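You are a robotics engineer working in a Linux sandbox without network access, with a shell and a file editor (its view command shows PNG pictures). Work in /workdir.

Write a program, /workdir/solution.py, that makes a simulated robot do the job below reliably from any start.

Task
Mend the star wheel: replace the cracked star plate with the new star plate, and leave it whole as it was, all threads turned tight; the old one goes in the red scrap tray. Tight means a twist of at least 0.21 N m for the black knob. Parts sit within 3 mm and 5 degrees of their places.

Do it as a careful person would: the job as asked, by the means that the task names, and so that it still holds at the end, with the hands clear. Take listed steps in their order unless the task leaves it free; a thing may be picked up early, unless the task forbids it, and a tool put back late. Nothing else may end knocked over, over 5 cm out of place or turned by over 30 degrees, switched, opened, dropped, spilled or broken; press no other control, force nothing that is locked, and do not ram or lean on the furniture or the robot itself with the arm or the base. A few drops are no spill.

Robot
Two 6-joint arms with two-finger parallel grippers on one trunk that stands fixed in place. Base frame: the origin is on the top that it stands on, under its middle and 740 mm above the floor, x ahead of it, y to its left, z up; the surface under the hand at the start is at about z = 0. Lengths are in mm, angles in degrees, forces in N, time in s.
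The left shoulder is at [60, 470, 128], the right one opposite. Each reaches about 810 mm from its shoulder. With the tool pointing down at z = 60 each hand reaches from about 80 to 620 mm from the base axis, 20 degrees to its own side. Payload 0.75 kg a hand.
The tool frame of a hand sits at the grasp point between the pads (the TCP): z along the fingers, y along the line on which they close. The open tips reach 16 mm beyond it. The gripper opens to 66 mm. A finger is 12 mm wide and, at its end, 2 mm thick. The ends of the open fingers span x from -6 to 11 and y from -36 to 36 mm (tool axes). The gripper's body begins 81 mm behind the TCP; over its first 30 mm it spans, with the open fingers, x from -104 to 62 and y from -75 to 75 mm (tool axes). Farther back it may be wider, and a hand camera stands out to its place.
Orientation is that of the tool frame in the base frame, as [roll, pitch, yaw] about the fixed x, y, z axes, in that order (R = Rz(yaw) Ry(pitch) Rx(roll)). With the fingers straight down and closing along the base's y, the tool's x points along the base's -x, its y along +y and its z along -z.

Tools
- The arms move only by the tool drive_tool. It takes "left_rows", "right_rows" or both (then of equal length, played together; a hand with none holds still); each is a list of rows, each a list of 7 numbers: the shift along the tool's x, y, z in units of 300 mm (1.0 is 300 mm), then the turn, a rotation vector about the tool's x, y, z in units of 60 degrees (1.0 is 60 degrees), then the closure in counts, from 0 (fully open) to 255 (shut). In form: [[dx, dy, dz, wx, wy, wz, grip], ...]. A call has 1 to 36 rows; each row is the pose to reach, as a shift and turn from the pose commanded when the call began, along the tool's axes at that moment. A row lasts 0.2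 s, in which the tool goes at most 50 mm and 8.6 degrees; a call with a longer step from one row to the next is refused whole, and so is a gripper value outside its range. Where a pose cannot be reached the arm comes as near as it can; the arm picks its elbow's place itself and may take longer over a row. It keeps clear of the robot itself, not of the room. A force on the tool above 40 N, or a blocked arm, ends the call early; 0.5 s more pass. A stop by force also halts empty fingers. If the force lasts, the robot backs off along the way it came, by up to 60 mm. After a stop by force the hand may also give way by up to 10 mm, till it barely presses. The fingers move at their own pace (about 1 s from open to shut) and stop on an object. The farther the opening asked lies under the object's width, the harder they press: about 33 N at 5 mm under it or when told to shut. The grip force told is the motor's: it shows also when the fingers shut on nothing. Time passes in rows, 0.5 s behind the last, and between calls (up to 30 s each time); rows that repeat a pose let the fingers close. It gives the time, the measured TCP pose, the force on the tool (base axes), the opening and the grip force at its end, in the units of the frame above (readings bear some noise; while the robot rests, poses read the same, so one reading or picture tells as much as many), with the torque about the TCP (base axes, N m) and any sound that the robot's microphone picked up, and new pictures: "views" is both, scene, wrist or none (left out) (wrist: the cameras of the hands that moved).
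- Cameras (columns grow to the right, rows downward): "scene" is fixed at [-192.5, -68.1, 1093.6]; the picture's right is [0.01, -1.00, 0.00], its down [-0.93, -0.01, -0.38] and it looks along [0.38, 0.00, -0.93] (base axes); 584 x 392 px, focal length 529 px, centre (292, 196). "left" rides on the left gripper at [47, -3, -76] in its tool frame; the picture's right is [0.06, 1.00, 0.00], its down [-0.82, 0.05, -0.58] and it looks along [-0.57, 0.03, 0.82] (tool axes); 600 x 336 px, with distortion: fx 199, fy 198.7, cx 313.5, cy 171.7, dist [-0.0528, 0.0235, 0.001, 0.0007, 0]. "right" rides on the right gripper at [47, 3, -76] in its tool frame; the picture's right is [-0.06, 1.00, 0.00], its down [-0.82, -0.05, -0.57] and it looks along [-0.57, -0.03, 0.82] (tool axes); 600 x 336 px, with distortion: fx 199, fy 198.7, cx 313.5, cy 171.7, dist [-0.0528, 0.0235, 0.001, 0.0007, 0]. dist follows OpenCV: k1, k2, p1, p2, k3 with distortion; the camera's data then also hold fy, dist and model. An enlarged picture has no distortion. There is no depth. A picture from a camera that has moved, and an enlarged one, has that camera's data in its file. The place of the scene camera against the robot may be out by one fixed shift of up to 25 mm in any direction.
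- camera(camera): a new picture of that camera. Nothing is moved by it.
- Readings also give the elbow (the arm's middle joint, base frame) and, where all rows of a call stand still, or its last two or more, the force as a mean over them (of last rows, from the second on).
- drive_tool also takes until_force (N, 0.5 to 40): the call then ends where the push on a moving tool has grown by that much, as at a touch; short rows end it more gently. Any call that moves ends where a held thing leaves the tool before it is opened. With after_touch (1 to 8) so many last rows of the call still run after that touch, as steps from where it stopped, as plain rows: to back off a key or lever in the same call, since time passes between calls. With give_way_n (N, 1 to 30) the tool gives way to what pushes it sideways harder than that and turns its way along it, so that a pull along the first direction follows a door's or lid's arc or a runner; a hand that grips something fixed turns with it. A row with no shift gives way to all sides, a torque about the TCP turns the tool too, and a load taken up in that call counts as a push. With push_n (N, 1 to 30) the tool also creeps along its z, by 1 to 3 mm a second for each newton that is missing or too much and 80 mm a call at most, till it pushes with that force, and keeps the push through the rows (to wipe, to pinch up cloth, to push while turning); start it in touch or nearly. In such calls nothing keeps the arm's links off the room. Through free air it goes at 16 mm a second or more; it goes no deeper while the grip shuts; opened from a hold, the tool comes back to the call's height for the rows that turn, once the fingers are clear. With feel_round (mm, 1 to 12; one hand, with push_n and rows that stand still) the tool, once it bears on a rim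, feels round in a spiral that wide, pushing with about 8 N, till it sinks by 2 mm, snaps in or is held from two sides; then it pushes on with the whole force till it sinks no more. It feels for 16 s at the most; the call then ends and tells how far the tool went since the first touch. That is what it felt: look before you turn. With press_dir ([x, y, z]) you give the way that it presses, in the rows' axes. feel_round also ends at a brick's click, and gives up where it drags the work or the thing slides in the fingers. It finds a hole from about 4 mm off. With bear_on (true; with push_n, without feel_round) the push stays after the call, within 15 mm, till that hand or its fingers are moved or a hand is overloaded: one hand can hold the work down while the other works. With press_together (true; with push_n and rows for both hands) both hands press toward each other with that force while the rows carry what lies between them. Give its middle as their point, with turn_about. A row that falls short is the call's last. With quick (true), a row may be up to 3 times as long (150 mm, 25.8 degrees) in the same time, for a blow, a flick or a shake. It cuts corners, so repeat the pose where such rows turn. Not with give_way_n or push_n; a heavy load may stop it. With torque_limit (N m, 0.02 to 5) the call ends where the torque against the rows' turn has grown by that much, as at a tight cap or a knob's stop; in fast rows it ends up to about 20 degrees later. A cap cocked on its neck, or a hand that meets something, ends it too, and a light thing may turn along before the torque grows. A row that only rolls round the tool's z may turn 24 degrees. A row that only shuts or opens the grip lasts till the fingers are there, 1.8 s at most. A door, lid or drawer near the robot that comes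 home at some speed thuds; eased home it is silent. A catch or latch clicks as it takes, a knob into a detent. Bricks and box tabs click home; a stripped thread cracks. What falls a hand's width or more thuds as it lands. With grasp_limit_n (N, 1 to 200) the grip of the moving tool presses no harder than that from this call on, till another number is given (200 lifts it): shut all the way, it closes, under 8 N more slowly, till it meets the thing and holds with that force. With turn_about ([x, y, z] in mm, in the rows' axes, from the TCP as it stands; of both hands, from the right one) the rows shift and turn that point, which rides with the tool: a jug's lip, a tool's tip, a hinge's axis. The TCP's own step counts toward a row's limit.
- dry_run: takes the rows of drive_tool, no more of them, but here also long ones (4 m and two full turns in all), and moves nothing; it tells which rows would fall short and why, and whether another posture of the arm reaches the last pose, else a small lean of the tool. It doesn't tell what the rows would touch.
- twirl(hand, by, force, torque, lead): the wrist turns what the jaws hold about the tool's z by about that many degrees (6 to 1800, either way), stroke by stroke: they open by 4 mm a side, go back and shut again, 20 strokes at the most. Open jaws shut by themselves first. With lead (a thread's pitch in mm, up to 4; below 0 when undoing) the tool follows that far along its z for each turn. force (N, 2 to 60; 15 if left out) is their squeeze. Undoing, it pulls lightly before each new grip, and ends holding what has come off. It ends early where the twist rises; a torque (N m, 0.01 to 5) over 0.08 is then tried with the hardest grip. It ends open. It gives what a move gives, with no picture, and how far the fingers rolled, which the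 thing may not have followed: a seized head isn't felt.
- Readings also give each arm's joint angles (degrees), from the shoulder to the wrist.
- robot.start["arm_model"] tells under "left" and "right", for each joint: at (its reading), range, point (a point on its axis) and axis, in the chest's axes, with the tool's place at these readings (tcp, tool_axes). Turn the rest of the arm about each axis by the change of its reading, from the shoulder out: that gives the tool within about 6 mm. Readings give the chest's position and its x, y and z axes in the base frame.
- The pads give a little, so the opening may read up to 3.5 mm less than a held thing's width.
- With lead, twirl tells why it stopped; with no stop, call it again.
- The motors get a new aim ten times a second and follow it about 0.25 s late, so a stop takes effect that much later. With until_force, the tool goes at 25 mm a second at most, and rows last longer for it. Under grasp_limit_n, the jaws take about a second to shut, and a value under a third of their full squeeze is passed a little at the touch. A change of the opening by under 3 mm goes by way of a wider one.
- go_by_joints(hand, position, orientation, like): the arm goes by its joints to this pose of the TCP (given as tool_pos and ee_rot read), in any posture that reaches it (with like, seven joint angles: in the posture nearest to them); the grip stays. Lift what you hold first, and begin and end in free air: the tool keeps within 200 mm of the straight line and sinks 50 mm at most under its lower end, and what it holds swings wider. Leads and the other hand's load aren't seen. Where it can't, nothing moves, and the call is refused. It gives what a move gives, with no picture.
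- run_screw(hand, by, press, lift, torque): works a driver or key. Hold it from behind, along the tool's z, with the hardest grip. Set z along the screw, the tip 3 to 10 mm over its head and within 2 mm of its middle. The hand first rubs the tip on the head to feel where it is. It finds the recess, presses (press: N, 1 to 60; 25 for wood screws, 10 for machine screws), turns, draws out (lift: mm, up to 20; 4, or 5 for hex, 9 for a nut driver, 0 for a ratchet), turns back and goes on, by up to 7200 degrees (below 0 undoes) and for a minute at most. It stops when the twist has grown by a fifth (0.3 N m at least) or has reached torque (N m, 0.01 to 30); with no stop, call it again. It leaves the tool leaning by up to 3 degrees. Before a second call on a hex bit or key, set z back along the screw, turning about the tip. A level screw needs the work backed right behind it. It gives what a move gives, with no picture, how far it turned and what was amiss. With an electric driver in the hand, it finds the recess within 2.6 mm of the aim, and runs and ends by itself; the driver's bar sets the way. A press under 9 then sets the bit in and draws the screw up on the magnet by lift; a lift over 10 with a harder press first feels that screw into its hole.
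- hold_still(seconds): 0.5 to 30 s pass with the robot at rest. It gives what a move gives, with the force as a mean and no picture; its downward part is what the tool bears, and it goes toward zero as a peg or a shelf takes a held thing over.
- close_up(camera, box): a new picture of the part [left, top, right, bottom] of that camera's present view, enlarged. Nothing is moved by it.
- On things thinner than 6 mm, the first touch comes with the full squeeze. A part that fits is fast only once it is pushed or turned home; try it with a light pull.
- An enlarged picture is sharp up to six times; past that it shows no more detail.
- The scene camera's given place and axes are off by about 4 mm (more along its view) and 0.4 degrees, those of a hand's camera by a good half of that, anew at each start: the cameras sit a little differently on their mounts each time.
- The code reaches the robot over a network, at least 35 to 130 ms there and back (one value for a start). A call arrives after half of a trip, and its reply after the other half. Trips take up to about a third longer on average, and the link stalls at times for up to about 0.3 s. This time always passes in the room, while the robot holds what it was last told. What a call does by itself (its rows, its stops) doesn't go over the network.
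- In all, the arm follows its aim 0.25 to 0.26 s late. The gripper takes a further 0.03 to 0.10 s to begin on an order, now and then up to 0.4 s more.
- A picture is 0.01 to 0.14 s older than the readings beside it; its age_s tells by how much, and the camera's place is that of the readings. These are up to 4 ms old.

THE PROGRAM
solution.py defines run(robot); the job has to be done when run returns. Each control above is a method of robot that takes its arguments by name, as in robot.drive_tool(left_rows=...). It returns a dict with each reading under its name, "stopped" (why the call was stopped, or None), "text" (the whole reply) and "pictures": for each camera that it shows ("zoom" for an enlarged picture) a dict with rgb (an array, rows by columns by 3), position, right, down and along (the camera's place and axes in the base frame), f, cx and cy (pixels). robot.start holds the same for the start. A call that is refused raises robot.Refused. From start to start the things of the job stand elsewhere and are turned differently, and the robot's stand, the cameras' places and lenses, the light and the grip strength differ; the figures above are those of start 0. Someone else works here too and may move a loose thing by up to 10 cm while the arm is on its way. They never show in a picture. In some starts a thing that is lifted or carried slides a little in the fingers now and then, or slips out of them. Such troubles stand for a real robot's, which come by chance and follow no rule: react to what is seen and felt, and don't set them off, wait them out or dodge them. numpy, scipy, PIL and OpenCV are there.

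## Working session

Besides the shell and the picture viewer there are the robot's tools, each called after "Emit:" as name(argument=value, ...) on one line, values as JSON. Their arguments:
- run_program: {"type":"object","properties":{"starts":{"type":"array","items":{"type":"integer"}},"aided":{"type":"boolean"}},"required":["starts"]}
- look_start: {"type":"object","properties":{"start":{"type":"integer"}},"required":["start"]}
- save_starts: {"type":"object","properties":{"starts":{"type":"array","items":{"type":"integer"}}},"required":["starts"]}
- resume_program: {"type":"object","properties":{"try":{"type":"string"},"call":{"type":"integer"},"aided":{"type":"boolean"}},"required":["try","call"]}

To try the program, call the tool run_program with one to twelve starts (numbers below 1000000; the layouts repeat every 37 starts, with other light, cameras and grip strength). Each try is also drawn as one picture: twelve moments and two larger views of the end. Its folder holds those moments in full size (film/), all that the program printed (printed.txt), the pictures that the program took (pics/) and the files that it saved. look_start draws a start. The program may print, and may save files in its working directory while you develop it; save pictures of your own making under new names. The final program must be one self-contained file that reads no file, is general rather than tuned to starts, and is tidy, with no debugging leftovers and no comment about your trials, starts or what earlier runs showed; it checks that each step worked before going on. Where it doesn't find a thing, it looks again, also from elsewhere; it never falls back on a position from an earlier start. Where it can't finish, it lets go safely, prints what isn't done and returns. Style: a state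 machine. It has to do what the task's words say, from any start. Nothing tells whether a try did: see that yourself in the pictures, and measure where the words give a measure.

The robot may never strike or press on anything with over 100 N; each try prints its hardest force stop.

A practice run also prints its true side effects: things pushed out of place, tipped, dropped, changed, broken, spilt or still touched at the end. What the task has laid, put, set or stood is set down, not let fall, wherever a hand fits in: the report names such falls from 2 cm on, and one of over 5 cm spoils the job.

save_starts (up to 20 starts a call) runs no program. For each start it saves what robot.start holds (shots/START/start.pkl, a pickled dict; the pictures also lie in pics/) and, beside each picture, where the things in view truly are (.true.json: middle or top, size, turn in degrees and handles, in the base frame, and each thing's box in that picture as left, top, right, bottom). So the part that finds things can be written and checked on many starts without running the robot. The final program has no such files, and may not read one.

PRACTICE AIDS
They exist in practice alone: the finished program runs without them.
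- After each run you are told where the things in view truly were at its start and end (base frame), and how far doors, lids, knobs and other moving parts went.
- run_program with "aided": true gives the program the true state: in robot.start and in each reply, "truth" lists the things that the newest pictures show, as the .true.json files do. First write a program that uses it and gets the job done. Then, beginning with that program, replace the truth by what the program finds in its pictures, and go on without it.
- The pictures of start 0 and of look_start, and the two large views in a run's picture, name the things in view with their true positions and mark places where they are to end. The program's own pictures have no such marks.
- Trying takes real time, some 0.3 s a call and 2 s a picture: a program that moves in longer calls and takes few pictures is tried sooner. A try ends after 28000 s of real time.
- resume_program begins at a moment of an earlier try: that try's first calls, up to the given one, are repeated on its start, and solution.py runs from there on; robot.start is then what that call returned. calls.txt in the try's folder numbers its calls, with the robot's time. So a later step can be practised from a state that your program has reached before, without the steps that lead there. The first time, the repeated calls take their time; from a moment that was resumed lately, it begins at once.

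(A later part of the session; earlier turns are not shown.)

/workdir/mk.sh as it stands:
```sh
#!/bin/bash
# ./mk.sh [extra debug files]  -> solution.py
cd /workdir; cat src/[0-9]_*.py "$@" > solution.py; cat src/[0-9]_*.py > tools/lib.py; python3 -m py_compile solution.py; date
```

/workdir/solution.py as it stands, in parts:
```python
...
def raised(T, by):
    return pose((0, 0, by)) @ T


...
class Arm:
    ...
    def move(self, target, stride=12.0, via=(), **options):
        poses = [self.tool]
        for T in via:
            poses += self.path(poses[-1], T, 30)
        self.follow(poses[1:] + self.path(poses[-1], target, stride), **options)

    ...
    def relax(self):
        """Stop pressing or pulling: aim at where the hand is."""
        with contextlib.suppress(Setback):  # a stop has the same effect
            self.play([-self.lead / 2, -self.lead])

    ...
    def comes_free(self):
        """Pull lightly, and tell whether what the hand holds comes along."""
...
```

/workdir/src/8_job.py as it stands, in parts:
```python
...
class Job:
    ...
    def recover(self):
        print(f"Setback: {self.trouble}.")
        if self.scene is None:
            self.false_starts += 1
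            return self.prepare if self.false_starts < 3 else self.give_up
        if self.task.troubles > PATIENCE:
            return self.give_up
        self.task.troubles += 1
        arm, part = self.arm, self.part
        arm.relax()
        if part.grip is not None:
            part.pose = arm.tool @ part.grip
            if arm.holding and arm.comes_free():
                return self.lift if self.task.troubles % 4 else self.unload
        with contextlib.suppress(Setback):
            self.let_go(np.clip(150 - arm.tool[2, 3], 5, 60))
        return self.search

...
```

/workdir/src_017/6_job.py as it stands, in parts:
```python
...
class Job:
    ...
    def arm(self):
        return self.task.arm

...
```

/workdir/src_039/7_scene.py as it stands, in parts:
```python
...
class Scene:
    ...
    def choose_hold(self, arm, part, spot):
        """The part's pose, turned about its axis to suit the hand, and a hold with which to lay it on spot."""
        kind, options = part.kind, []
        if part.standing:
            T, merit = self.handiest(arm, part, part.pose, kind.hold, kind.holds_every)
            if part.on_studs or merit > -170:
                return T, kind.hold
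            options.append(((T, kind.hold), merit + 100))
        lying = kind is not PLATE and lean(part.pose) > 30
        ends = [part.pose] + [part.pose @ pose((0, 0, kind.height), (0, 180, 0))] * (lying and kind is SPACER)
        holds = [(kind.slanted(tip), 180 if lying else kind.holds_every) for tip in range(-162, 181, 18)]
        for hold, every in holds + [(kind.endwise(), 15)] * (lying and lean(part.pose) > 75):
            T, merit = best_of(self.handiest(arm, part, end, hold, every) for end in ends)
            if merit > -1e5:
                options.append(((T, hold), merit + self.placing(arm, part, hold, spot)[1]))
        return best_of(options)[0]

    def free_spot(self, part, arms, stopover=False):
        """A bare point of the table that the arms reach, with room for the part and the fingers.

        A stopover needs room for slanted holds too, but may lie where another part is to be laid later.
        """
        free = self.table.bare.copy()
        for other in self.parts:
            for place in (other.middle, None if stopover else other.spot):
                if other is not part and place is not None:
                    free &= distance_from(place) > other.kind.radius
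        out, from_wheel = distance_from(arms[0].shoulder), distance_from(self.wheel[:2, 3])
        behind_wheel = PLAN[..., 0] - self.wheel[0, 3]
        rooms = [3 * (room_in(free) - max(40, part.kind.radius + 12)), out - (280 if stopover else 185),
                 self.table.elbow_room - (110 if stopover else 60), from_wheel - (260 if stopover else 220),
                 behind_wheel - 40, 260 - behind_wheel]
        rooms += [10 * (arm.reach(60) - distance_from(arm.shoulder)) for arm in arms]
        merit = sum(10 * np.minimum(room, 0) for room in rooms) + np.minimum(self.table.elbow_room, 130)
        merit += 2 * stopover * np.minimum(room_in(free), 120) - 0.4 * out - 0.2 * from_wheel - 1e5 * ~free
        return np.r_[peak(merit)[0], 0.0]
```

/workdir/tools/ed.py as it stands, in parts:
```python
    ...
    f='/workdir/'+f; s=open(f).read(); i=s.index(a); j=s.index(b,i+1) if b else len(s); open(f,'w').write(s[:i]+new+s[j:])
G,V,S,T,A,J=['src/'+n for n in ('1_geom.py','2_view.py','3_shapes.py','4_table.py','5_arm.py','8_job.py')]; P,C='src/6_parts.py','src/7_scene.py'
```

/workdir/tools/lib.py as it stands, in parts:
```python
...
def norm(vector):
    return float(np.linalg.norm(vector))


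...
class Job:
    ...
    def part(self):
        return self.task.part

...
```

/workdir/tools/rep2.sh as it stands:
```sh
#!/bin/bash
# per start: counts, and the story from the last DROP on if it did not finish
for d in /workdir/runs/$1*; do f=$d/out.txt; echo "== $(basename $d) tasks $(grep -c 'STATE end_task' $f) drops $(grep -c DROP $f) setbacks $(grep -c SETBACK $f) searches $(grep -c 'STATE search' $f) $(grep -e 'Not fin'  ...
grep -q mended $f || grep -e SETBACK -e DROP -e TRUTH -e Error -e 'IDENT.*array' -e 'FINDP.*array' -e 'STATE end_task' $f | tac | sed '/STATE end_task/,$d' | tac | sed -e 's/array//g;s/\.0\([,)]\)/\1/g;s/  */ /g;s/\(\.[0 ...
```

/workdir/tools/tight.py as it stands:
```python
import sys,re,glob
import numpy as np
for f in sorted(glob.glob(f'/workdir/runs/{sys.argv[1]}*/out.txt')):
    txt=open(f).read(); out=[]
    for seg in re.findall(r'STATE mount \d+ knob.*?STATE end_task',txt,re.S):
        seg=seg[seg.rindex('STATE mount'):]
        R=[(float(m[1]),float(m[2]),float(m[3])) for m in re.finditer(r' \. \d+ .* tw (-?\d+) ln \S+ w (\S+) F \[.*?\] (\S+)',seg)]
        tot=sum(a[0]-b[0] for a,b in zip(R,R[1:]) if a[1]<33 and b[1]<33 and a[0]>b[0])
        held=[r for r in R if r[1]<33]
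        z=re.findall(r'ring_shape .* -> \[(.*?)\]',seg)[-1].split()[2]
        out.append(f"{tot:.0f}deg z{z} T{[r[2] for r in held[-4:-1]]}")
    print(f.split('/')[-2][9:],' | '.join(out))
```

```bash
cd /workdir && f=runs/040_start201/out.txt; grep -A130 "SETBACK 488" $f | grep -v '^      \.' | awk '!/seek/ || $5>0.5' | cut -c1-150 | head -40; grep -B3 -A3 'STATE search' $f | cut -c1-150
python3 - <<'E'
s=open('src/7_scene.py').read()
s=s.replace("self.table.elbow_room - (110 if stopover else 60)","self.table.elbow_room - (110 if stopover else 75)")
s=s.replace("""            if part.on_studs or merit > -170:
""","""            if part.on_studs or merit > -170 or norm((part.middle - spot)[:2]) < 15:
""")
open('src/7_scene.py','w').write(s)
E
./mk.sh; diff -r src src_039
```

```text
SETBACK 488 stopped in row 4 (left hand): the force on the tool changed by as much as w ['mount', 'slide_on', 'touch_down']
STATE recover 488 new plate to the wheel  
Setback: stopped in row 4 (left hand): the force on the tool changed by as much as was asked; the commanded pose now lies on the row's line, as far al
STATE lift 491 new plate to the wheel  
    seek 138 sight_load shape 0.64 [-7.82  0.82  1.07  0.07 -4.12 -0.08] -> [-65.78   0.88  27.  ] 2.3
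    seek 138 sight_load shape 0.99 [ 0.42  0.07 -0.5  -0.01  3.78 -0.03] -> [-60.27   0.13  23.17] 3.2
STATE mount 493 new plate to the wheel  
    seek 139 sight_load shape 0.95 [ 0.06  0.02 -0.04 -0.02  0.03  0.01] -> [-60.21   0.14  23.13] 3.2
    seek 140 sight_load shape 0.97 [-0.03  0.    0.08  0.01  0.03 -0.  ] -> [-60.24   0.15  23.21] 3.3
    seek 141 sight_load shape 0.81 [ 0.05  0.02 -0.4   0.08 -0.2   0.  ] -> [-60.19   0.16  22.81] 3.1
STATE check_seat 514 new plate to the wheel  
    seek 142 sight_part shape 0.89 [ 0.32 -0.28 -0.42  0.04 -0.1   0.19] -> [177.35  49.05  49.58] 0.1
STATE end_task 515 new plate to the wheel  
STATE begin_task 515 spacer to the wheel  
STATE take 515 spacer to the wheel  
STATE pick 516 spacer to the wheel  (array([268.55, 587.74,  14.85]), 1, 'hold', 0)
    seek 143 sight_part spacer_shape 0.87 [-0.48 -0.15  0.15  0.1   0.31  0.25] -> [268.05 587.73  -1.  ] 0.7
    seek 144 sight_part spacer_shape 0.87 [ 0.24 -0.29 -0.08 -0.01  0.03  0.03] -> [268.28 587.44  -1.08] 0.8
STATE lift 526 spacer to the wheel  
    seek 145 sight_load spacer_shape 0.94 [-0.84  0.35  0.99  0.04  1.27  0.  ] -> [ 2.31 -0.08 21.83] 1.4
STATE mount 528 spacer to the wheel  
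    seek 146 sight_load spacer_shape 1.0 [ 0.08  0.09 -0.07 -0.25  0.06  0.01] -> [ 2.39  0.01 21.76] 1.5
    seek 147 sight_wheel shape 0.86 [-0.35 -0.62 -0.8   0.11 -0.    0.15] -> [176.68  48.71  49.2 ] 0.1
    seek 148 sight_load spacer_shape 1.0 [ 0.01  0.01 -0.01 -0.04  0.02  0.  ] -> [ 2.4   0.03 21.76] 1.5
STATE check_seat 555 spacer to the wheel  
    seek 149 sight_wheel shape 0.95 [ 0.02  0.07  0.06  0.01 -0.06  0.05] -> [177.05  49.4   50.06] 0.1
    seek 150 sight_part spacer_shape 0.83 [ 0.16  0.37 -0.87 -0.02 -0.05 -0.  ] -> [213.19  50.    59.13] 0.1
STATE end_task 557 spacer to the wheel  
STATE begin_task 557 spacer to the wheel  
STATE take 557 spacer to the wheel  
STATE pick 557 spacer to the wheel  (array([323.8 , 364.26,  14.44]), 0, 'hold', 0)
    seek 151 sight_part spacer_shape 0.89 [-0.36 -0.36 -0.75  0.01  0.13  0.11] -> [323.46 364.03  -2.31] 0.5
    seek 152 sight_part spacer_shape 0.9 [-0.51 -0.18  0.9  -0.08 -0.09 -0.08] -> [322.95 363.84  -1.41] 0.4
STATE lift 566 spacer to the wheel  
    seek 153 sight_load spacer_shape 1.0 [-0.31  0.42  1.14  0.19  1.44 -0.  ] -> [ 3.41 -0.01 21.02] 1.7
STATE mount 568 spacer to the wheel  
    seek 154 sight_load spacer_shape 1.0 [ 0.01 -0.02 -0.02  0.01  0.03 -0.  ] -> [ 3.42 -0.03 21.  ] 1.8
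    seek 155 sight_wheel shape 0.86 [ 0.03 -0.15  0.18  0.02  0.09  0.02] -> [177.06  49.18  50.18] 0.1
    seek 156 sight_load spacer_shape 0.98 [ 0.    0.01 -0.02 -0.04 -0.02  0.  ] -> [ 3.42 -0.02 20.98] 1.7
      . 893 1333.4 l [310.65 507.74 159.55] tw -14 ln 1.7 w 42.5 F [-4.0, -0.3, -1.5] 0.0
      . 894 1336.5 l [339.3 563.4  78.5] tw -3 ln 1.8 w 42.5 F [0.8, 0.6, 2.6] -0.02
    seek 223 sight_part knob_shape 0.01 [-10.5  -10.41  -1.37   0.11  -0.12   0.  ] -> [331.11 557.16  -2.42] 0.2
STATE search 895 knob to the wheel  
   TRUTH knob {} last [341.6  567.56   9.95]
Looking for the knob.
      . 898 1338.3 l [339.08 563.2   78.  ] tw -3 ln 1.8 w 66.1 F [1.0, 0.0, 2.1] 0.02
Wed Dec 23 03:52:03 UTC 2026
diff -r src/7_scene.py src_039/7_scene.py
117c117
<             if part.on_studs or merit > -170 or norm((part.middle - spot)[:2]) < 15:
---
>             if part.on_studs or merit > -170:
142c142
<                  self.table.elbow_room - (110 if stopover else 75), from_wheel - (260 if stopover else 220),
---
>                  self.table.elbow_room - (110 if stopover else 60), from_wheel - (260 if stopover else 220),
```

```bash
cd /workdir && python3 - <<'E'
s=open('src/7_scene.py').read()
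s=s.replace("""            if part.on_studs or merit > -170 or norm((part.middle - spot)[:2]) < 15:
""","""            on_spot = norm((part.middle - spot)[:2]) < 15  # then a slanted hold would bring it no farther
            if part.on_studs or on_spot or merit > -170:
""")
open('src/7_scene.py','w').write(s)
E
./mk.sh dev/dbg2.py; cp -r src src_041
```

```text
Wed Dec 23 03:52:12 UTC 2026
```

Emit:
run_program(starts=[218,172,173,174,175,176,177,178,180,181,182,183])

```text
start 218: the program ran to its end; ended at 1375 s after 926 calls; force stops 0; side effects: none; picture: runs/041_start218/film.png
truly, at the start (base frame, mm): new star plate middle [47.0, 277.0, 29.0], turned -88.0 degrees; blue star plate middle [125.0, 50.0, 97.0], turned -90.0 degrees; black knob middle [161.0, 50.0, 113.0], turned -90.0 degrees; black knob middle [107.0, 81.0, 113.0], turned -90.0 degrees; black knob middle [107.0, 19.0, 113.0], turned -90.0 degrees; cracked star plate middle [125.0, 50.0, 55.0], turned -90.0 degrees; red scrap tray top [155.0, -240.0, 4.0], turned -180.0 degrees; star wheel leaflet middle [395.0, 145.0, 133.0], turned -73.0 degrees; masking tape middle [485.0, -450.0, 13.0], turned -90.0 degrees; plate stand middle [47.0, 277.0, 12.0], turned -108.0 degrees; paper towel roll middle [485.0, 580.0, 115.0], turned -90.0 degrees; parts bin middle [445.0, -820.0, 63.0], turned -90.0 degrees; red scrap tray middle [155.0, -240.0, 14.0], turned -90.0 degrees
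truly, at the end (base frame, mm): new star plate middle [125.0, 49.0, 55.0], turned -90.0 degrees; blue star plate middle [125.0, 50.0, 97.0], turned -91.0 degrees; black knob middle [161.0, 50.0, 113.0], turned -9.0 degrees; black knob middle [107.0, 81.0, 113.0], turned -5.0 degrees; black knob middle [107.0, 19.0, 113.0], turned -17.0 degrees; cracked star plate middle [158.0, -239.0, 9.0], turned -150.0 degrees; red scrap tray top [155.0, -240.0, 4.0], turned -180.0 degrees; masking tape middle [485.0, -450.0, 13.0], turned -90.0 degrees; red scrap tray middle [155.0, -240.0, 14.0], turned -90.0 degrees; plate stand middle [47.0, 277.0, 12.0], turned -108.0 degrees; star wheel leaflet middle [395.0, 145.0, 133.0], turned -73.0 degrees; parts bin middle [445.0, -820.0, 63.0], turned -90.0 degrees

start 172: the program ran to its end; ended at 1390 s after 982 calls; force stops 0; side effects: none; picture: runs/041_start172/film.png
truly, at the start (base frame, mm): new star plate middle [195.0, 254.0, 29.0], turned -84.0 degrees; blue star plate middle [175.0, 50.0, 97.0], turned -90.0 degrees; black knob middle [211.0, 50.0, 113.0], turned -90.0 degrees; black knob middle [157.0, 81.0, 113.0], turned -90.0 degrees; black knob middle [157.0, 19.0, 113.0], turned -90.0 degrees; cracked star plate middle [175.0, 50.0, 55.0], turned -90.0 degrees; red scrap tray top [205.0, -240.0, 4.0], turned 180.0 degrees; star wheel leaflet middle [455.0, 47.0, 133.0], turned -93.0 degrees; plate stand middle [195.0, 254.0, 12.0], turned -104.0 degrees; red scrap tray middle [205.0, -240.0, 14.0], turned -90.0 degrees; paper towel roll middle [535.0, 580.0, 115.0], turned -90.0 degrees
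truly, at the end (base frame, mm): new star plate middle [176.0, 49.0, 55.0], turned -90.0 degrees; blue star plate middle [175.0, 51.0, 97.0], turned -90.0 degrees; black knob middle [211.0, 50.0, 113.0], turned -5.0 degrees; black knob middle [157.0, 81.0, 113.0], turned -10.0 degrees; black knob middle [157.0, 19.0, 113.0], turned -14.0 degrees; cracked star plate middle [204.0, -236.0, 9.0], turned -150.0 degrees; red scrap tray top [205.0, -240.0, 4.0], turned 180.0 degrees; paper towel roll middle [535.0, 580.0, 115.0], turned -90.0 degrees; plate stand middle [195.0, 255.0, 12.0], turned -104.0 degrees; red scrap tray middle [205.0, -240.0, 14.0], turned -90.0 degrees; masking tape middle [535.0, -450.0, 13.0], turned -90.0 degrees

start 173: the program ran to its end; ended at 1383 s after 929 calls; force stops 0; side effects: none; picture: runs/041_start173/film.png
truly, at the start (base frame, mm): new star plate middle [187.0, 267.0, 29.0], turned -39.0 degrees; blue star plate middle [125.0, 100.0, 97.0], turned -90.0 degrees; black knob middle [161.0, 100.0, 113.0], turned -90.0 degrees; black knob middle [107.0, 131.0, 113.0], turned -90.0 degrees; black knob middle [107.0, 69.0, 113.0], turned -90.0 degrees; cracked star plate middle [125.0, 100.0, 55.0], turned -90.0 degrees; red scrap tray top [155.0, -190.0, 4.0], turned -180.0 degrees; plate stand middle [187.0, 267.0, 12.0], turned -59.0 degrees; star wheel leaflet middle [462.0, 146.0, 133.0], turned -88.0 degrees; paper towel roll middle [485.0, 630.0, 115.0], turned -90.0 degrees; masking tape middle [485.0, -400.0, 13.0], turned -90.0 degrees; parts bin middle [445.0, -770.0, 63.0], turned -90.0 degrees; red scrap tray middle [155.0, -190.0, 14.0], turned -90.0 degrees
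truly, at the end (base frame, mm): new star plate middle [125.0, 99.0, 55.0], turned -90.0 degrees; blue star plate middle [125.0, 99.0, 97.0], turned -90.0 degrees; black knob middle [161.0, 100.0, 113.0], turned -5.0 degrees; black knob middle [107.0, 131.0, 113.0], turned -15.0 degrees; black knob middle [107.0, 69.0, 113.0], turned -20.0 degrees; cracked star plate middle [157.0, -189.0, 9.0], turned -134.0 degrees; red scrap tray top [155.0, -190.0, 4.0], turned 180.0 degrees; masking tape middle [485.0, -400.0, 13.0], turned -90.0 degrees; plate stand middle [187.0, 267.0, 12.0], turned -59.0 degrees; red scrap tray middle [155.0, -190.0, 14.0], turned -90.0 degrees; parts bin middle [445.0, -770.0, 63.0], turned -90.0 degrees; star wheel leaflet middle [462.0, 146.0, 133.0], turned -88.0 degrees

start 174: the program ran to its end; ended at 1399 s after 997 calls; force stops 1, the hardest at 40 N; side effects: none; picture: runs/041_start174/film.png
truly, at the start (base frame, mm): new star plate middle [144.0, 245.0, 29.0], turned -61.0 degrees; blue star plate middle [175.0, 50.0, 97.0], turned -90.0 degrees; black knob middle [211.0, 50.0, 113.0], turned -90.0 degrees; black knob middle [157.0, 81.0, 113.0], turned -90.0 degrees; black knob middle [157.0, 19.0, 113.0], turned -90.0 degrees; cracked star plate middle [175.0, 50.0, 55.0], turned -90.0 degrees; red scrap tray top [205.0, -240.0, 4.0], turned 180.0 degrees; star wheel leaflet middle [485.0, -51.0, 133.0], turned -83.0 degrees; plate stand middle [144.0, 245.0, 12.0], turned -81.0 degrees; red scrap tray middle [205.0, -240.0, 14.0], turned -90.0 degrees
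truly, at the end (base frame, mm): new star plate middle [175.0, 50.0, 55.0], turned -90.0 degrees; blue star plate middle [175.0, 49.0, 97.0], turned 150.0 degrees; black knob middle [211.0, 50.0, 113.0], turned -2.0 degrees; black knob middle [157.0, 81.0, 113.0], turned -87.0 degrees; black knob middle [157.0, 19.0, 113.0], turned 1.0 degrees; cracked star plate middle [205.0, -242.0, 9.0], turned -89.0 degrees; red scrap tray top [205.0, -240.0, 4.0], turned 180.0 degrees; red scrap tray middle [205.0, -240.0, 14.0], turned -90.0 degrees; masking tape middle [535.0, -450.0, 13.0], turned -90.0 degrees; plate stand middle [144.0, 245.0, 12.0], turned -81.0 degrees

start 175: the program ran to its end; ended at 1286 s after 921 calls; force stops 0; side effects: none; picture: runs/041_start175/film.png
truly, at the start (base frame, mm): new star plate middle [265.0, 196.0, 29.0], turned -84.0 degrees; blue star plate middle [175.0, 50.0, 97.0], turned -90.0 degrees; black knob middle [211.0, 50.0, 113.0], turned -90.0 degrees; black knob middle [157.0, 81.0, 113.0], turned -90.0 degrees; black knob middle [157.0, 19.0, 113.0], turned -90.0 degrees; cracked star plate middle [175.0, 50.0, 55.0], turned -90.0 degrees; red scrap tray top [205.0, -240.0, 4.0], turned 180.0 degrees; plate stand middle [265.0, 196.0, 12.0], turned -104.0 degrees; star wheel leaflet middle [481.0, 21.0, 133.0], turned -86.0 degrees; red scrap tray middle [205.0, -240.0, 14.0], turned -90.0 degrees; paper towel roll middle [535.0, 580.0, 115.0], turned -90.0 degrees
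truly, at the end (base frame, mm): new star plate middle [175.0, 49.0, 55.0], turned -90.0 degrees; blue star plate middle [175.0, 49.0, 97.0], turned -90.0 degrees; black knob middle [211.0, 50.0, 113.0], turned 0.0 degrees; black knob middle [157.0, 81.0, 113.0], turned -27.0 degrees; black knob middle [157.0, 19.0, 113.0], turned -8.0 degrees; cracked star plate middle [209.0, -241.0, 9.0], turned -90.0 degrees; red scrap tray top [205.0, -240.0, 4.0], turned 180.0 degrees; red scrap tray middle [205.0, -240.0, 14.0], turned -90.0 degrees; masking tape middle [535.0, -450.0, 13.0], turned -90.0 degrees; plate stand middle [265.0, 196.0, 12.0], turned -104.0 degrees

start 176: the program ran to its end; ended at 1520 s after 1048 calls; force stops 0; side effects: none; picture: runs/041_start176/film.png
truly, at the start (base frame, mm): new star plate middle [235.0, 242.0, 29.0], turned -68.0 degrees; blue star plate middle [175.0, 50.0, 97.0], turned -90.0 degrees; black knob middle [211.0, 50.0, 113.0], turned -90.0 degrees; black knob middle [157.0, 81.0, 113.0], turned -90.0 degrees; black knob middle [157.0, 19.0, 113.0], turned -90.0 degrees; cracked star plate middle [175.0, 50.0, 55.0], turned -90.0 degrees; red scrap tray top [205.0, -240.0, 4.0], turned 180.0 degrees; plate stand middle [235.0, 242.0, 12.0], turned -88.0 degrees; star wheel leaflet middle [474.0, 79.0, 133.0], turned -94.0 degrees; red scrap tray middle [205.0, -240.0, 14.0], turned -90.0 degrees
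truly, at the end (base frame, mm): new star plate middle [175.0, 51.0, 55.0], turned -90.0 degrees; blue star plate middle [175.0, 49.0, 97.0], turned -90.0 degrees; black knob middle [211.0, 50.0, 113.0], turned -2.0 degrees; black knob middle [157.0, 81.0, 113.0], turned 72.0 degrees; black knob middle [157.0, 19.0, 113.0], turned -1.0 degrees; cracked star plate middle [205.0, -239.0, 9.0], turned -150.0 degrees; red scrap tray top [205.0, -240.0, 4.0], turned 180.0 degrees; paper towel roll middle [535.0, 580.0, 115.0], turned -90.0 degrees; plate stand middle [235.0, 242.0, 12.0], turned -88.0 degrees; red scrap tray middle [205.0, -240.0, 14.0], turned -90.0 degrees; masking tape middle [535.0, -450.0, 13.0], turned -90.0 degrees

start 177: the program ran to its end; ended at 1398 s after 931 calls; force stops 0; side effects: none; picture: runs/041_start177/film.png
truly, at the start (base frame, mm): new star plate middle [169.0, 260.0, 29.0], turned -65.0 degrees; blue star plate middle [125.0, 100.0, 97.0], turned -90.0 degrees; black knob middle [161.0, 100.0, 113.0], turned -90.0 degrees; black knob middle [107.0, 131.0, 113.0], turned -90.0 degrees; black knob middle [107.0, 69.0, 113.0], turned -90.0 degrees; cracked star plate middle [125.0, 100.0, 55.0], turned -90.0 degrees; red scrap tray top [155.0, -190.0, 4.0], turned -180.0 degrees; plate stand middle [169.0, 260.0, 12.0], turned -85.0 degrees; masking tape middle [485.0, -400.0, 13.0], turned -90.0 degrees; star wheel leaflet middle [433.0, 85.0, 133.0], turned -84.0 degrees; parts bin middle [445.0, -770.0, 63.0], turned -90.0 degrees; paper towel roll middle [485.0, 630.0, 115.0], turned -90.0 degrees; red scrap tray middle [155.0, -190.0, 14.0], turned -90.0 degrees
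truly, at the end (base frame, mm): new star plate middle [125.0, 99.0, 55.0], turned -90.0 degrees; blue star plate middle [125.0, 99.0, 97.0], turned -90.0 degrees; black knob middle [161.0, 100.0, 113.0], turned -2.0 degrees; black knob middle [107.0, 131.0, 113.0], turned -4.0 degrees; black knob middle [107.0, 69.0, 113.0], turned -18.0 degrees; cracked star plate middle [156.0, -193.0, 9.0], turned -135.0 degrees; red scrap tray top [155.0, -190.0, 4.0], turned -180.0 degrees; paper towel roll middle [485.0, 630.0, 115.0], turned -90.0 degrees; masking tape middle [485.0, -400.0, 13.0], turned -90.0 degrees; plate stand middle [169.0, 260.0, 12.0], turned -85.0 degrees; red scrap tray middle [155.0, -190.0, 14.0], turned -90.0 degrees; parts bin middle [445.0, -770.0, 63.0], turned -90.0 degrees; star wheel leaflet middle [433.0, 85.0, 133.0], turned -84.0 degrees

start 178: the program ran to its end; ended at 1317 s after 946 calls; force stops 0; side effects: none; picture: runs/041_start178/film.png
truly, at the start (base frame, mm): new star plate middle [227.0, 253.0, 29.0], turned -35.0 degrees; blue star plate middle [175.0, 50.0, 97.0], turned -90.0 degrees; spacer middle [211.0, 50.0, 76.0], turned -90.0 degrees; spacer middle [157.0, 81.0, 76.0], turned -90.0 degrees; spacer middle [157.0, 19.0, 76.0], turned -90.0 degrees; black knob middle [211.0, 50.0, 113.0], turned -90.0 degrees; black knob middle [157.0, 81.0, 113.0], turned -90.0 degrees; black knob middle [157.0, 19.0, 113.0], turned -90.0 degrees; cracked star plate middle [175.0, 50.0, 55.0], turned -90.0 degrees; red scrap tray top [205.0, -240.0, 4.0], turned -180.0 degrees; plate stand middle [227.0, 253.0, 12.0], turned -55.0 degrees; star wheel leaflet middle [499.0, 61.0, 133.0], turned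 -89.0 degrees; red scrap tray middle [205.0, -240.0, 14.0], turned -90.0 degrees; paper towel roll middle [535.0, 580.0, 115.0], turned -90.0 degrees
truly, at the end (base frame, mm): new star plate middle [176.0, 50.0, 55.0], turned -90.0 degrees; blue star plate middle [175.0, 49.0, 97.0], turned -90.0 degrees; spacer middle [212.0, 50.0, 76.0], turned -83.0 degrees; spacer middle [157.0, 82.0, 76.0], turned -90.0 degrees; spacer middle [157.0, 19.0, 76.0], turned -90.0 degrees; black knob middle [211.0, 50.0, 113.0], turned -4.0 degrees; black knob middle [157.0, 81.0, 113.0], turned -5.0 degrees; black knob middle [157.0, 19.0, 113.0], turned -14.0 degrees; cracked star plate middle [206.0, -241.0, 9.0], turned -89.0 degrees; red scrap tray top [205.0, -240.0, 4.0], turned 180.0 degrees; paper towel roll middle [535.0, 580.0, 115.0], turned -90.0 degrees; plate stand middle [227.0, 253.0, 12.0], turned -55.0 degrees; red scrap tray middle [205.0, -240.0, 14.0], turned -90.0 degrees; masking tape middle [535.0, -450.0, 13.0], turned -90.0 degrees

start 180: the program ran to its end; ended at 1495 s after 1014 calls; force stops 0; side effects: none; picture: runs/041_start180/film.png
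truly, at the start (base frame, mm): new star plate middle [212.0, 273.0, 29.0], turned -63.0 degrees; blue star plate middle [125.0, 100.0, 97.0], turned -90.0 degrees; black knob middle [161.0, 100.0, 113.0], turned -90.0 degrees; black knob middle [107.0, 131.0, 113.0], turned -90.0 degrees; black knob middle [107.0, 69.0, 113.0], turned -90.0 degrees; cracked star plate middle [125.0, 100.0, 55.0], turned -90.0 degrees; red scrap tray top [155.0, -190.0, 4.0], turned -180.0 degrees; paper towel roll middle [485.0, 630.0, 115.0], turned -90.0 degrees; plate stand middle [212.0, 273.0, 12.0], turned -83.0 degrees; masking tape middle [485.0, -400.0, 13.0], turned -90.0 degrees; star wheel leaflet middle [456.0, 83.0, 133.0], turned -91.0 degrees; parts bin middle [445.0, -770.0, 63.0], turned -90.0 degrees
truly, at the end (base frame, mm): new star plate middle [125.0, 99.0, 55.0], turned -90.0 degrees; blue star plate middle [125.0, 100.0, 97.0], turned -90.0 degrees; spacer middle [107.0, 131.0, 76.0], turned -89.0 degrees; black knob middle [161.0, 100.0, 113.0], turned -14.0 degrees; black knob middle [107.0, 131.0, 113.0], turned -12.0 degrees; black knob middle [107.0, 69.0, 113.0], turned 4.0 degrees; cracked star plate middle [154.0, -189.0, 9.0], turned -135.0 degrees; red scrap tray top [155.0, -190.0, 4.0], turned 180.0 degrees; paper towel roll middle [485.0, 630.0, 115.0], turned -90.0 degrees; plate stand middle [212.0, 273.0, 12.0], turned -83.0 degrees; masking tape middle [485.0, -400.0, 13.0], turned -90.0 degrees; red scrap tray middle [155.0, -190.0, 14.0], turned -90.0 degrees; parts bin middle [445.0, -770.0, 63.0], turned -90.0 degrees

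start 181: the program ran to its end; ended at 1458 s after 956 calls; force stops 0; side effects: none; picture: runs/041_start181/film.png
truly, at the start (base frame, mm): new star plate middle [47.0, 277.0, 29.0], turned -88.0 degrees; blue star plate middle [125.0, 50.0, 97.0], turned -90.0 degrees; black knob middle [161.0, 50.0, 113.0], turned -90.0 degrees; black knob middle [107.0, 81.0, 113.0], turned -90.0 degrees; black knob middle [107.0, 19.0, 113.0], turned -90.0 degrees; cracked star plate middle [125.0, 50.0, 55.0], turned -90.0 degrees; red scrap tray top [155.0, -240.0, 4.0], turned -180.0 degrees; star wheel leaflet middle [395.0, 145.0, 133.0], turned -73.0 degrees; masking tape middle [485.0, -450.0, 13.0], turned -90.0 degrees; paper towel roll middle [485.0, 580.0, 115.0], turned -90.0 degrees; plate stand middle [47.0, 277.0, 12.0], turned -108.0 degrees; parts bin middle [445.0, -820.0, 63.0], turned -90.0 degrees; red scrap tray middle [155.0, -240.0, 14.0], turned -90.0 degrees
truly, at the end (base frame, mm): new star plate middle [125.0, 51.0, 55.0], turned -90.0 degrees; blue star plate middle [125.0, 51.0, 97.0], turned -90.0 degrees; black knob middle [161.0, 50.0, 113.0], turned -10.0 degrees; black knob middle [107.0, 81.0, 113.0], turned -10.0 degrees; black knob middle [107.0, 19.0, 113.0], turned -15.0 degrees; cracked star plate middle [153.0, -240.0, 9.0], turned -150.0 degrees; red scrap tray top [155.0, -240.0, 4.0], turned -180.0 degrees; paper towel roll middle [485.0, 580.0, 115.0], turned -90.0 degrees; masking tape middle [485.0, -450.0, 13.0], turned -90.0 degrees; red scrap tray middle [155.0, -240.0, 14.0], turned -90.0 degrees; plate stand middle [47.0, 277.0, 12.0], turned -108.0 degrees; star wheel leaflet middle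 [395.0, 145.0, 133.0], turned -73.0 degrees; parts bin middle [445.0, -820.0, 63.0], turned -90.0 degrees

start 182: the program ran to its end; ended at 1406 s after 946 calls; force stops 0; side effects: none; picture: runs/041_start182/film.png
truly, at the start (base frame, mm): new star plate middle [203.0, 247.0, 29.0], turned -42.0 degrees; blue star plate middle [175.0, 50.0, 97.0], turned -90.0 degrees; black knob middle [211.0, 50.0, 113.0], turned -90.0 degrees; black knob middle [157.0, 81.0, 113.0], turned -90.0 degrees; black knob middle [157.0, 19.0, 113.0], turned -90.0 degrees; cracked star plate middle [175.0, 50.0, 55.0], turned -90.0 degrees; red scrap tray top [205.0, -240.0, 4.0], turned 180.0 degrees; star wheel leaflet middle [444.0, 157.0, 133.0], turned -90.0 degrees; plate stand middle [203.0, 247.0, 12.0], turned -62.0 degrees; red scrap tray middle [205.0, -240.0, 14.0], turned -90.0 degrees
truly, at the end (base frame, mm): new star plate middle [174.0, 50.0, 55.0], turned -90.0 degrees; blue star plate middle [175.0, 50.0, 97.0], turned -90.0 degrees; black knob middle [211.0, 50.0, 113.0], turned 1.0 degrees; black knob middle [157.0, 81.0, 113.0], turned -5.0 degrees; black knob middle [157.0, 19.0, 113.0], turned -10.0 degrees; cracked star plate middle [206.0, -237.0, 9.0], turned -89.0 degrees; red scrap tray top [205.0, -240.0, 4.0], turned 180.0 degrees; paper towel roll middle [535.0, 580.0, 115.0], turned -90.0 degrees; plate stand middle [203.0, 247.0, 12.0], turned -62.0 degrees; red scrap tray middle [205.0, -240.0, 14.0], turned -90.0 degrees; masking tape middle [535.0, -450.0, 13.0], turned -90.0 degrees; star wheel leaflet middle [444.0, 157.0, 133.0], turned -90.0 degrees

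start 183: the program ran to its end; ended at 1463 s after 1056 calls; force stops 0; side effects: none; picture: runs/041_start183/film.png
truly, at the start (base frame, mm): new star plate middle [235.0, 252.0, 29.0], turned -95.0 degrees; blue star plate middle [175.0, 50.0, 97.0], turned -90.0 degrees; black knob middle [211.0, 50.0, 113.0], turned -90.0 degrees; black knob middle [157.0, 81.0, 113.0], turned -90.0 degrees; black knob middle [157.0, 19.0, 113.0], turned -90.0 degrees; cracked star plate middle [175.0, 50.0, 55.0], turned -90.0 degrees; red scrap tray top [205.0, -240.0, 4.0], turned 180.0 degrees; plate stand middle [235.0, 252.0, 12.0], turned -115.0 degrees; star wheel leaflet middle [499.0, 61.0, 133.0], turned -96.0 degrees; red scrap tray middle [205.0, -240.0, 14.0], turned -90.0 degrees
truly, at the end (base frame, mm): new star plate middle [175.0, 49.0, 55.0], turned -90.0 degrees; blue star plate middle [175.0, 49.0, 97.0], turned -90.0 degrees; black knob middle [211.0, 50.0, 113.0], turned -34.0 degrees; black knob middle [157.0, 81.0, 113.0], turned -6.0 degrees; black knob middle [157.0, 19.0, 113.0], turned -12.0 degrees; cracked star plate middle [207.0, -236.0, 9.0], turned -150.0 degrees; red scrap tray top [205.0, -240.0, 4.0], turned 180.0 degrees; plate stand middle [235.0, 252.0, 12.0], turned -115.0 degrees; red scrap tray middle [205.0, -240.0, 14.0], turned -90.0 degrees; masking tape middle [535.0, -450.0, 13.0], turned -90.0 degrees
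```

```bash
cd /workdir && ./mk.sh; tools/rep2.sh 041 14 150 | cut -c1-150; grep -H SETBACK runs/041_start*/out.txt | sed 's/runs.041_start//;s/out.txt.SETBACK//' | cut -c1-150; python3 tools/tight.py 041
```

```text
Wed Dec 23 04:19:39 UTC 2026
== 041_start172 tasks 17 drops 0 setbacks 0 searches 0 The star wheel is mended, and the cracked plate is in the sc
== 041_start173 tasks 17 drops 0 setbacks 0 searches 0 The star wheel is mended, and the cracked plate is in the sc
== 041_start174 tasks 17 drops 0 setbacks 1 searches 1 The star wheel is mended, and the cracked plate is in the sc
== 041_start175 tasks 17 drops 0 setbacks 0 searches 0 The star wheel is mended, and the cracked plate is in the sc
== 041_start176 tasks 17 drops 0 setbacks 1 searches 2 The star wheel is mended, and the cracked plate is in the sc
== 041_start177 tasks 17 drops 0 setbacks 1 searches 1 The star wheel is mended, and the cracked plate is in the sc
== 041_start178 tasks 17 drops 0 setbacks 0 searches 0 The star wheel is mended, and the cracked plate is in the sc
== 041_start180 tasks 17 drops 0 setbacks 2 searches 2 The star wheel is mended, and the cracked plate is in the sc
== 041_start181 tasks 17 drops 0 setbacks 0 searches 0 The star wheel is mended, and the cracked plate is in the sc
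== 041_start182 tasks 17 drops 0 setbacks 0 searches 0 The star wheel is mended, and the cracked plate is in the sc
== 041_start183 tasks 17 drops 0 setbacks 1 searches 0 The star wheel is mended, and the cracked plate is in the sc
== 041_start218 tasks 17 drops 0 setbacks 0 searches 0 The star wheel is mended, and the cracked plate is in the sc
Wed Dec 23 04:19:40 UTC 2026
174/ 893 stopped in row 11 (left hand): the force on the tool passed its limit at 40 ['mount', 'move', 'follow']
176/ 196 stopped in row 29 (left hand): the held thing left the tool; the commanded  ['lay', 'set_down', 'travel']
177/ 467 stopped in row 4 (left hand): the force on the tool changed by as much as w ['mount', 'slide_on', 'touch_down']
180/ 419 stopped in row 10 (right hand): the held thing left the tool; the commanded ['lift', 'move', 'follow']
180/ 449 stopped in row 15 (right hand): the held thing left the tool; the commanded ['lift', 'move', 'follow']
183/ 697 the blue plate does not go onto the studs ['mount']
172 2133deg z100.52 T[0.38, 0.44, 0.53] | 2136deg z101.11 T[0.41, 0.43, 0.53] | 2137deg z100.88 T[0.38, 0.43, 0.51]
173 2132deg z100.75 T[0.38, 0.44, 0.48] | 2135deg z101. T[0.4, 0.43, 0.5] | 2137deg z100.89 T[0.41, 0.43, 0.48]
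174 2136deg z100.81 T[0.36, 0.42, 0.47] | 2242deg z101.48 T[0.39, 0.4, 0.5] | 2136deg z100.15 T[0.39, 0.43, 0.46]
175 2130deg z101.03 T[0.31, 0.41, 0.44] | 2161deg z101.09 T[0.38, 0.45, 0.48] | 2139deg z100.98 T[0.37, 0.44, 0.45]
176 2141deg z100.92 T[0.37, 0.42, 0.49] | 2130deg z101.09 T[0.31, 0.39, 0.47] | 2131deg z100.75 T[0.34, 0.43, 0.43]
177 2136deg z101.2 T[0.38, 0.41, 0.47] | 2135deg z101.64 T[0.41, 0.38, 0.46] | 2133deg z100.61 T[0.35, 0.44, 0.45]
178 2136deg z100.67 T[0.37, 0.43, 0.5] | 2131deg z100.74 T[0.31, 0.41, 0.44] | 2136deg z100.51 T[0.35, 0.44, 0.48]
180 2135deg z100.76 T[0.33, 0.4, 0.46] | 2139deg z101.12 T[0.41, 0.43, 0.46] | 2148deg z101.11 T[0.36, 0.41, 0.46]
181 2138deg z101.17 T[0.37, 0.4, 0.51] | 2137deg z101.22 T[0.38, 0.43, 0.42] | 2130deg z100.99 T[0.34, 0.41, 0.48]
182 2130deg z101.1 T[0.33, 0.41, 0.44] | 2139deg z101.01 T[0.41, 0.41, 0.5] | 2141deg z101.11 T[0.4, 0.42, 0.44]
183 2134deg z100.98 T[0.33, 0.4, 0.47] | 2135deg z101.14 T[0.35, 0.42, 0.48] | 2138deg z101.08 T[0.37, 0.42, 0.46]
218 2137deg z101.01 T[0.37, 0.42, 0.49] | 2132deg z100.95 T[0.38, 0.45, 0.47] | 2134deg z100.74 T[0.36, 0.46, 0.49]
```

```bash
cd /workdir; grep -B16 -A22 "SETBACK 893" runs/041_start174/out.txt | cut -c1-130; echo; grep -B75 -A45 "SETBACK 697" runs/041_start183/out.txt | grep -B1 -e seek -e STATE | grep -v '^--' | cut -c1-130
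```

```text
      . 879 1231.1 l [161.31  14.41 137.24] tw 158 ln 1.4 w 27.4 F [1.0, -3.8, 0.1] 0.0
      . 880 1232.1 l [161.42  14.41 137.24] tw 158 ln 1.4 w 27.4 F [0.0, -3.2, 0.3] -0.01
      . 881 1233.1 l [160.7   16.61 137.38] tw 158 ln 2.0 w 27.4 F [0.1, 2.5, -2.0] -0.03
      . 882 1234.1 l [160.7   15.61 139.3 ] tw 158 ln 1.9 w 27.4 F [-1.4, 6.1, -1.5] -0.01
      . 883 1235.0 l [162.55  13.79 135.99] tw 158 ln 1.2 w 27.4 F [1.6, -5.7, 1.2] 0.02
      . 884 1235.8 l [162.75  13.59 135.41] tw 158 ln 1.1 w 27.4 F [1.2, -5.4, 1.2] 0.01
      . 885 1236.6 l [162.55  14.39 132.79] tw 158 ln 1.2 w 27.4 F [1.1, -6.6, 1.6] 0.0
      . 886 1237.4 l [162.86  13.49 132.62] tw 158 ln 0.9 w 27.4 F [1.5, -4.3, 1.1] 0.0
      . 887 1238.2 l [162.97  13.89 131.93] tw 158 ln 0.8 w 27.4 F [0.7, -4.8, 3.5] 0.01
      . 888 1239.0 l [162.97  13.79 131.93] tw 158 ln 0.8 w 27.4 F [0.3, -3.6, 7.4] 0.01
      . 889 1242.6 l [160.27  13.49 132.15] tw -157 ln 0.5 w 27.4 F [-0.7, -3.5, 7.9] 0.05
      . 890 1243.6 l [160.27  13.49 132.15] tw -157 ln 0.5 w 27.4 F [0.1, -1.6, 2.5] -0.02
      . 891 1244.4 l [160.26  13.99 132.22] tw -157 ln 0.5 w 27.4 F [-0.7, 2.3, -1.2] 0.01
      . 892 1245.2 l [160.15  14.19 134.81] tw -157 ln 0.6 w 27.4 F [-1.2, 4.8, -1.9] 0.01
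      . 893 1247.9 l [161.5   16.37 132.33] tw -104 ln 0.8 w 27.2 F [-0.7, 4.1, -2.1] 0.08
   !! 893 1247.9 left [161.5   16.37 132.33] 27.2 ['stopped in row 11 (left hand): the force on the tool passed its limit at 40 N 
SETBACK 893 stopped in row 11 (left hand): the force on the tool passed its limit at 40 ['mount', 'move', 'follow']
STATE recover 893 knob to the wheel  
Setback: stopped in row 11 (left hand): the force on the tool passed its limit at 40 N (the readings are from after the stop); the
      . 894 1248.9 l [161.5   16.37 132.32] tw -104 ln 0.9 w 27.2 F [-0.1, 2.9, -1.3] 0.02
      . 895 1249.7 l [161.39  16.87 133.4 ] tw -104 ln 0.9 w 27.2 F [-1.0, 3.2, -2.2] 0.02
      . 896 1250.5 l [161.18  18.07 134.95] tw -104 ln 1.2 w 27.2 F [-1.1, 3.6, -2.8] -0.01
STATE lift 896 knob to the wheel  
      . 897 1251.8 l [161.15  17.58 144.63] tw -104 ln 1.4 w 27.2 F [0.3, 0.7, -2.5] -0.03
    seek 222 sight_load knob_shape 0.92 [-0.13 -0.08  0.74 -0.29  1.15  0.02] -> [ 0.35 -0.09 22.86] 2.6
STATE mount 898 knob to the wheel  
      . 899 1259.8 l [158.87  13.36 166.56] tw 104 ln 0.4 w 27.2 F [0.3, -0.7, 0.5] 0.02
      . 900 1262.6 l [159.54  13.76 150.92] tw 158 ln 2.2 w 27.2 F [-1.0, 3.7, -0.8] 0.0
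      . 901 1263.6 l [160.35  16.35 146.14] tw 158 ln 2.8 w 27.2 F [-0.2, -0.2, 1.3] 0.03
    seek 223 sight_load knob_shape 0.97 [-0.08  0.01  0.09  0.01 -0.01 -0.  ] -> [ 0.27 -0.08 22.95] 2.6
    seek 224 sight_wheel shape 0.85 [ 0.18 -0.06  0.46 -0.06 -0.04  0.02] -> [179.19  46.74  92.46] 0.1
      . 904 1264.7 l [160.5   15.05 137.05] tw 158 ln 3.1 w 27.2 F [-0.1, -1.2, 1.8] 0.01
      . 905 1265.7 l [161.21  14.24 135.47] tw 158 ln 2.9 w 27.2 F [0.4, -0.9, 2.4] 0.02
      . 906 1266.7 l [161.32  15.24 135.86] tw 158 ln 3.0 w 27.2 F [2.2, -7.9, -0.1] 0.02
      . 907 1267.7 l [159.38  13.46 139.  ] tw 158 ln 2.7 w 27.2 F [0.2, -0.2, -1.8] -0.01
      . 908 1268.7 l [160.19  13.46 139.79] tw 158 ln 2.6 w 27.2 F [-0.1, -5.3, -0.8] 0.04
      . 909 1269.7 l [160.08  13.86 139.97] tw 158 ln 2.7 w 27.2 F [0.8, -3.0, -1.0] -0.02
      . 910 1270.7 l [161.17  14.77 140.21] tw 158 ln 3.0 w 27.2 F [-0.1, -0.3, -0.4] -0.02
      . 911 1271.7 l [161.27  14.98 140.4 ] tw 158 ln 3.1 w 27.2 F [-0.8, 4.2, -1.4] -0.03

      . 628 921.1 l [235.23 391.    18.91] tw 85 ln 0.5 w 37.7 F [0.7, 0.6, 0.3] 0.01
STATE lift 628 blue plate to the wheel  
      . 629 923.0 l [234.36 392.16  43.54] tw 85 ln 0.9 w 37.7 F [-0.4, 0.1, -5.0] -0.08
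    seek 173 sight_load shape 0.94 [ 0.17  1.77 -0.45 -0.06 -0.02 -0.55] -> [-60.73   0.04  19.49] 0.3
STATE mount 630 blue plate to the wheel  
      . 633 932.7 l [142.16 105.21 141.54] tw 17 ln 0.6 w 37.5 F [-0.1, -0.4, -5.4] -0.01
    seek 174 sight_load shape 0.98 [-0.03 -0.05  0.23  0.09  0.06  0.03] -> [-60.76  -0.01  19.72] 0.4
      . 639 938.1 l [142.73 103.85 128.55] tw 18 ln 0.3 w 37.5 F [-1.5, 4.5, 9.8] -0.02
    seek 175 sight_load shape 0.97 [-0.04 -0.02  0.09 -0.01  0.02  0.07] -> [-60.8   -0.03  19.8 ] 0.4
      . 642 940.6 l [142.38 104.02 145.29] tw 17 ln 0.4 w 37.5 F [1.0, -2.2, -3.7] 0.01
    seek 176 sight_load shape 0.96 [ 0.05  0.05 -0.01 -0.02  0.04 -0.12] -> [-60.75   0.02  19.79] 0.4
      . 646 944.0 l [142.43 103.98 128.55] tw 17 ln 0.4 w 37.5 F [-0.3, 3.1, 10.6] 0.06
    seek 177 sight_load shape 0.96 [-0.01 -0.02 -0.09 -0.02 -0.04  0.02] -> [-60.76  -0.01  19.7 ] 0.3
      . 649 946.5 l [141.56 105.32 145.17] tw 17 ln 0.3 w 37.5 F [0.8, -1.3, -4.8] -0.02
    seek 178 sight_load shape 0.96 [-0.03  0.03  0.06  0.02 -0.01 -0.02] -> [-60.79   0.02  19.76] 0.3
      . 662 959.0 l [143.64 103.46 129.1 ] tw 17 ln 0.7 w 37.5 F [-0.6, 1.4, 14.5] 0.06
    seek 179 sight_load shape 0.97 [ 0.03 -0.04  0.07  0.    0.13  0.03] -> [-60.76  -0.01  19.83] 0.4
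      . 665 961.5 l [142.   104.96 142.86] tw 17 ln 0.6 w 37.5 F [1.2, -0.7, -3.8] -0.05
    seek 180 sight_load shape 0.97 [-0.02  0.02  0.07  0.03 -0.01  0.03] -> [-60.78   0.01  19.89] 0.4
      . 675 971.4 l [142.84 104.77 123.49] tw 17 ln 0.2 w 37.3 F [0.0, -0.8, 0.7] -0.01
    seek 181 sight_load shape 0.96 [-0.19  0.04 -1.48 -0.09 -1.42  0.08] -> [-60.98   0.05  18.41] 1.3
      . 680 974.9 l [142.67 104.04 117.41] tw 18 ln 1.7 w 37.3 F [-2.0, 8.5, 6.1] 0.05
    seek 182 sight_load shape 0.94 [-0.07 -0.   -0.28  0.02 -0.34  0.02] -> [-61.05   0.05  18.13] 1.7
      . 682 976.9 l [142.06 104.77 142.21] tw 17 ln 1.9 w 37.3 F [-0.1, -0.3, -4.7] 0.04
    seek 183 sight_load shape 0.98 [ 0.07 -0.06 -0.13 -0.12  0.06 -0.14] -> [-60.97  -0.01  18.  ] 1.6
      . 691 985.3 l [141.87 105.7  124.68] tw 17 ln 1.8 w 37.3 F [-0.4, -0.7, 1.1] 0.0
    seek 184 sight_load shape 0.97 [0.01 0.03 0.16 0.01 0.12 0.07] -> [-60.96   0.02  18.17] 1.5
      . 695 988.1 l [141.7  103.97 117.39] tw 18 ln 1.7 w 37.3 F [-1.3, 3.9, 13.4] 0.01
    seek 185 sight_load shape 0.91 [-0.08 -0.05 -0.14  0.11 -0.27  0.04] -> [-61.04  -0.03  18.02] 1.8
SETBACK 697 the blue plate does not go onto the studs ['mount']
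STATE recover 697 blue plate to the wheel  
      . 701 993.5 l [143.02 105.95 146.63] tw 17 ln 2.5 w 37.3 F [0.7, 0.3, -3.7] -0.02
STATE lift 701 blue plate to the wheel  
      . 702 995.4 l [142.34 104.49 171.49] tw 17 ln 2.7 w 37.3 F [-0.4, -0.5, -5.1] -0.01
    seek 186 sight_load shape 0.97 [ 0.06  0.02  0.06 -0.11  0.18 -0.07] -> [-60.98  -0.01  18.08] 1.6
STATE mount 703 blue plate to the wheel  
      . 705 997.7 l [142.28 103.89 143.37] tw 17 ln 1.6 w 37.3 F [-0.1, -0.2, 0.7] -0.01
    seek 187 sight_load shape 0.97 [ 0.02 -0.02  0.01  0.02  0.03 -0.05] -> [-60.96  -0.03  18.09] 1.6
      . 708 1000.1 l [142.77 101.55 129.19] tw 17 ln 1.1 w 37.3 F [-0.9, 1.0, 14.0] 0.05
    seek 188 sight_load shape 0.96 [-0.04 -0.01  0.01  0.01 -0.02  0.03] -> [-60.99  -0.03  18.1 ] 1.6
      . 711 1002.7 l [141.89 103.5  145.05] tw 18 ln 1.5 w 37.3 F [-0.2, 0.9, -3.7] 0.01
    seek 189 sight_load shape 0.96 [ 0.01  0.04  0.04 -0.    0.01  0.03] -> [-60.98   0.    18.14] 1.6
      . 718 1009.1 l [143.13 104.69 122.8 ] tw 17 ln 1.5 w 37.3 F [-0.8, -1.0, 1.2] -0.02
    seek 190 sight_load shape 0.96 [-0.03  0.01  0.12  0.04  0.08  0.02] -> [-61.01   0.01  18.26] 1.5
      . 723 1012.7 l [143.12 104.71 117.07] tw 17 ln 0.9 w 37.3 F [-2.1, 1.6, 16.2] 0.0
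    seek 191 sight_load shape 0.92 [-0.04 -0.01 -0.03  0.05 -0.1   0.06] -> [-61.05  -0.    18.23] 1.6
      . 726 1015.6 l [142.4  103.63 144.24] tw 17 ln 1.7 w 37.3 F [0.7, -0.5, -4.7] 0.01
    seek 192 sight_load shape 0.96 [ 0.06 -0.01 -0.02 -0.09  0.07 -0.09] -> [-60.99  -0.01  18.21] 1.5
      . 733 1022.0 l [143.95 102.28 129.05] tw 17 ln 1.0 w 37.3 F [-0.6, -0.5, 13.0] 0.1
    seek 193 sight_load shape 0.95 [ 0.   -0.03 -0.18 -0.02 -0.1  -0.01] -> [-60.98  -0.04  18.03] 1.6
      . 736 1024.6 l [142.75 104.9  143.75] tw 17 ln 1.7 w 37.3 F [-0.7, -2.5, -3.5] 0.02
    seek 194 sight_load shape 0.96 [-0.04  0.03  0.07 -0.04 -0.01  0.  ] -> [-61.02  -0.01  18.1 ] 1.6
```

```bash
cd /workdir && python3 - <<'E'
s=open('src/8_job.py').read()
old="""        arm.relax()
        return not arm.comes_free()
"""
assert old in s
s=s.replace(old,"""        arm.relax()
        loose = arm.comes_free()
        if loose:
            arm.move(raised(arm.tool, 12), stride=4, until_force=28)
        return not loose
""")
open('src/8_job.py','w').write(s)
E
./mk.sh; cp -r src src_042; md5sum solution.py; python3 tools/unused.py; awk 'length>120' solution.py | wc -l
```

```text
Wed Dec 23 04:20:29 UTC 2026
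f548647af16836d402fd020657a03f32  solution.py
ring_shape {'eye'}
holes_shape {'eye'}
unused def __str__
set()
0
```

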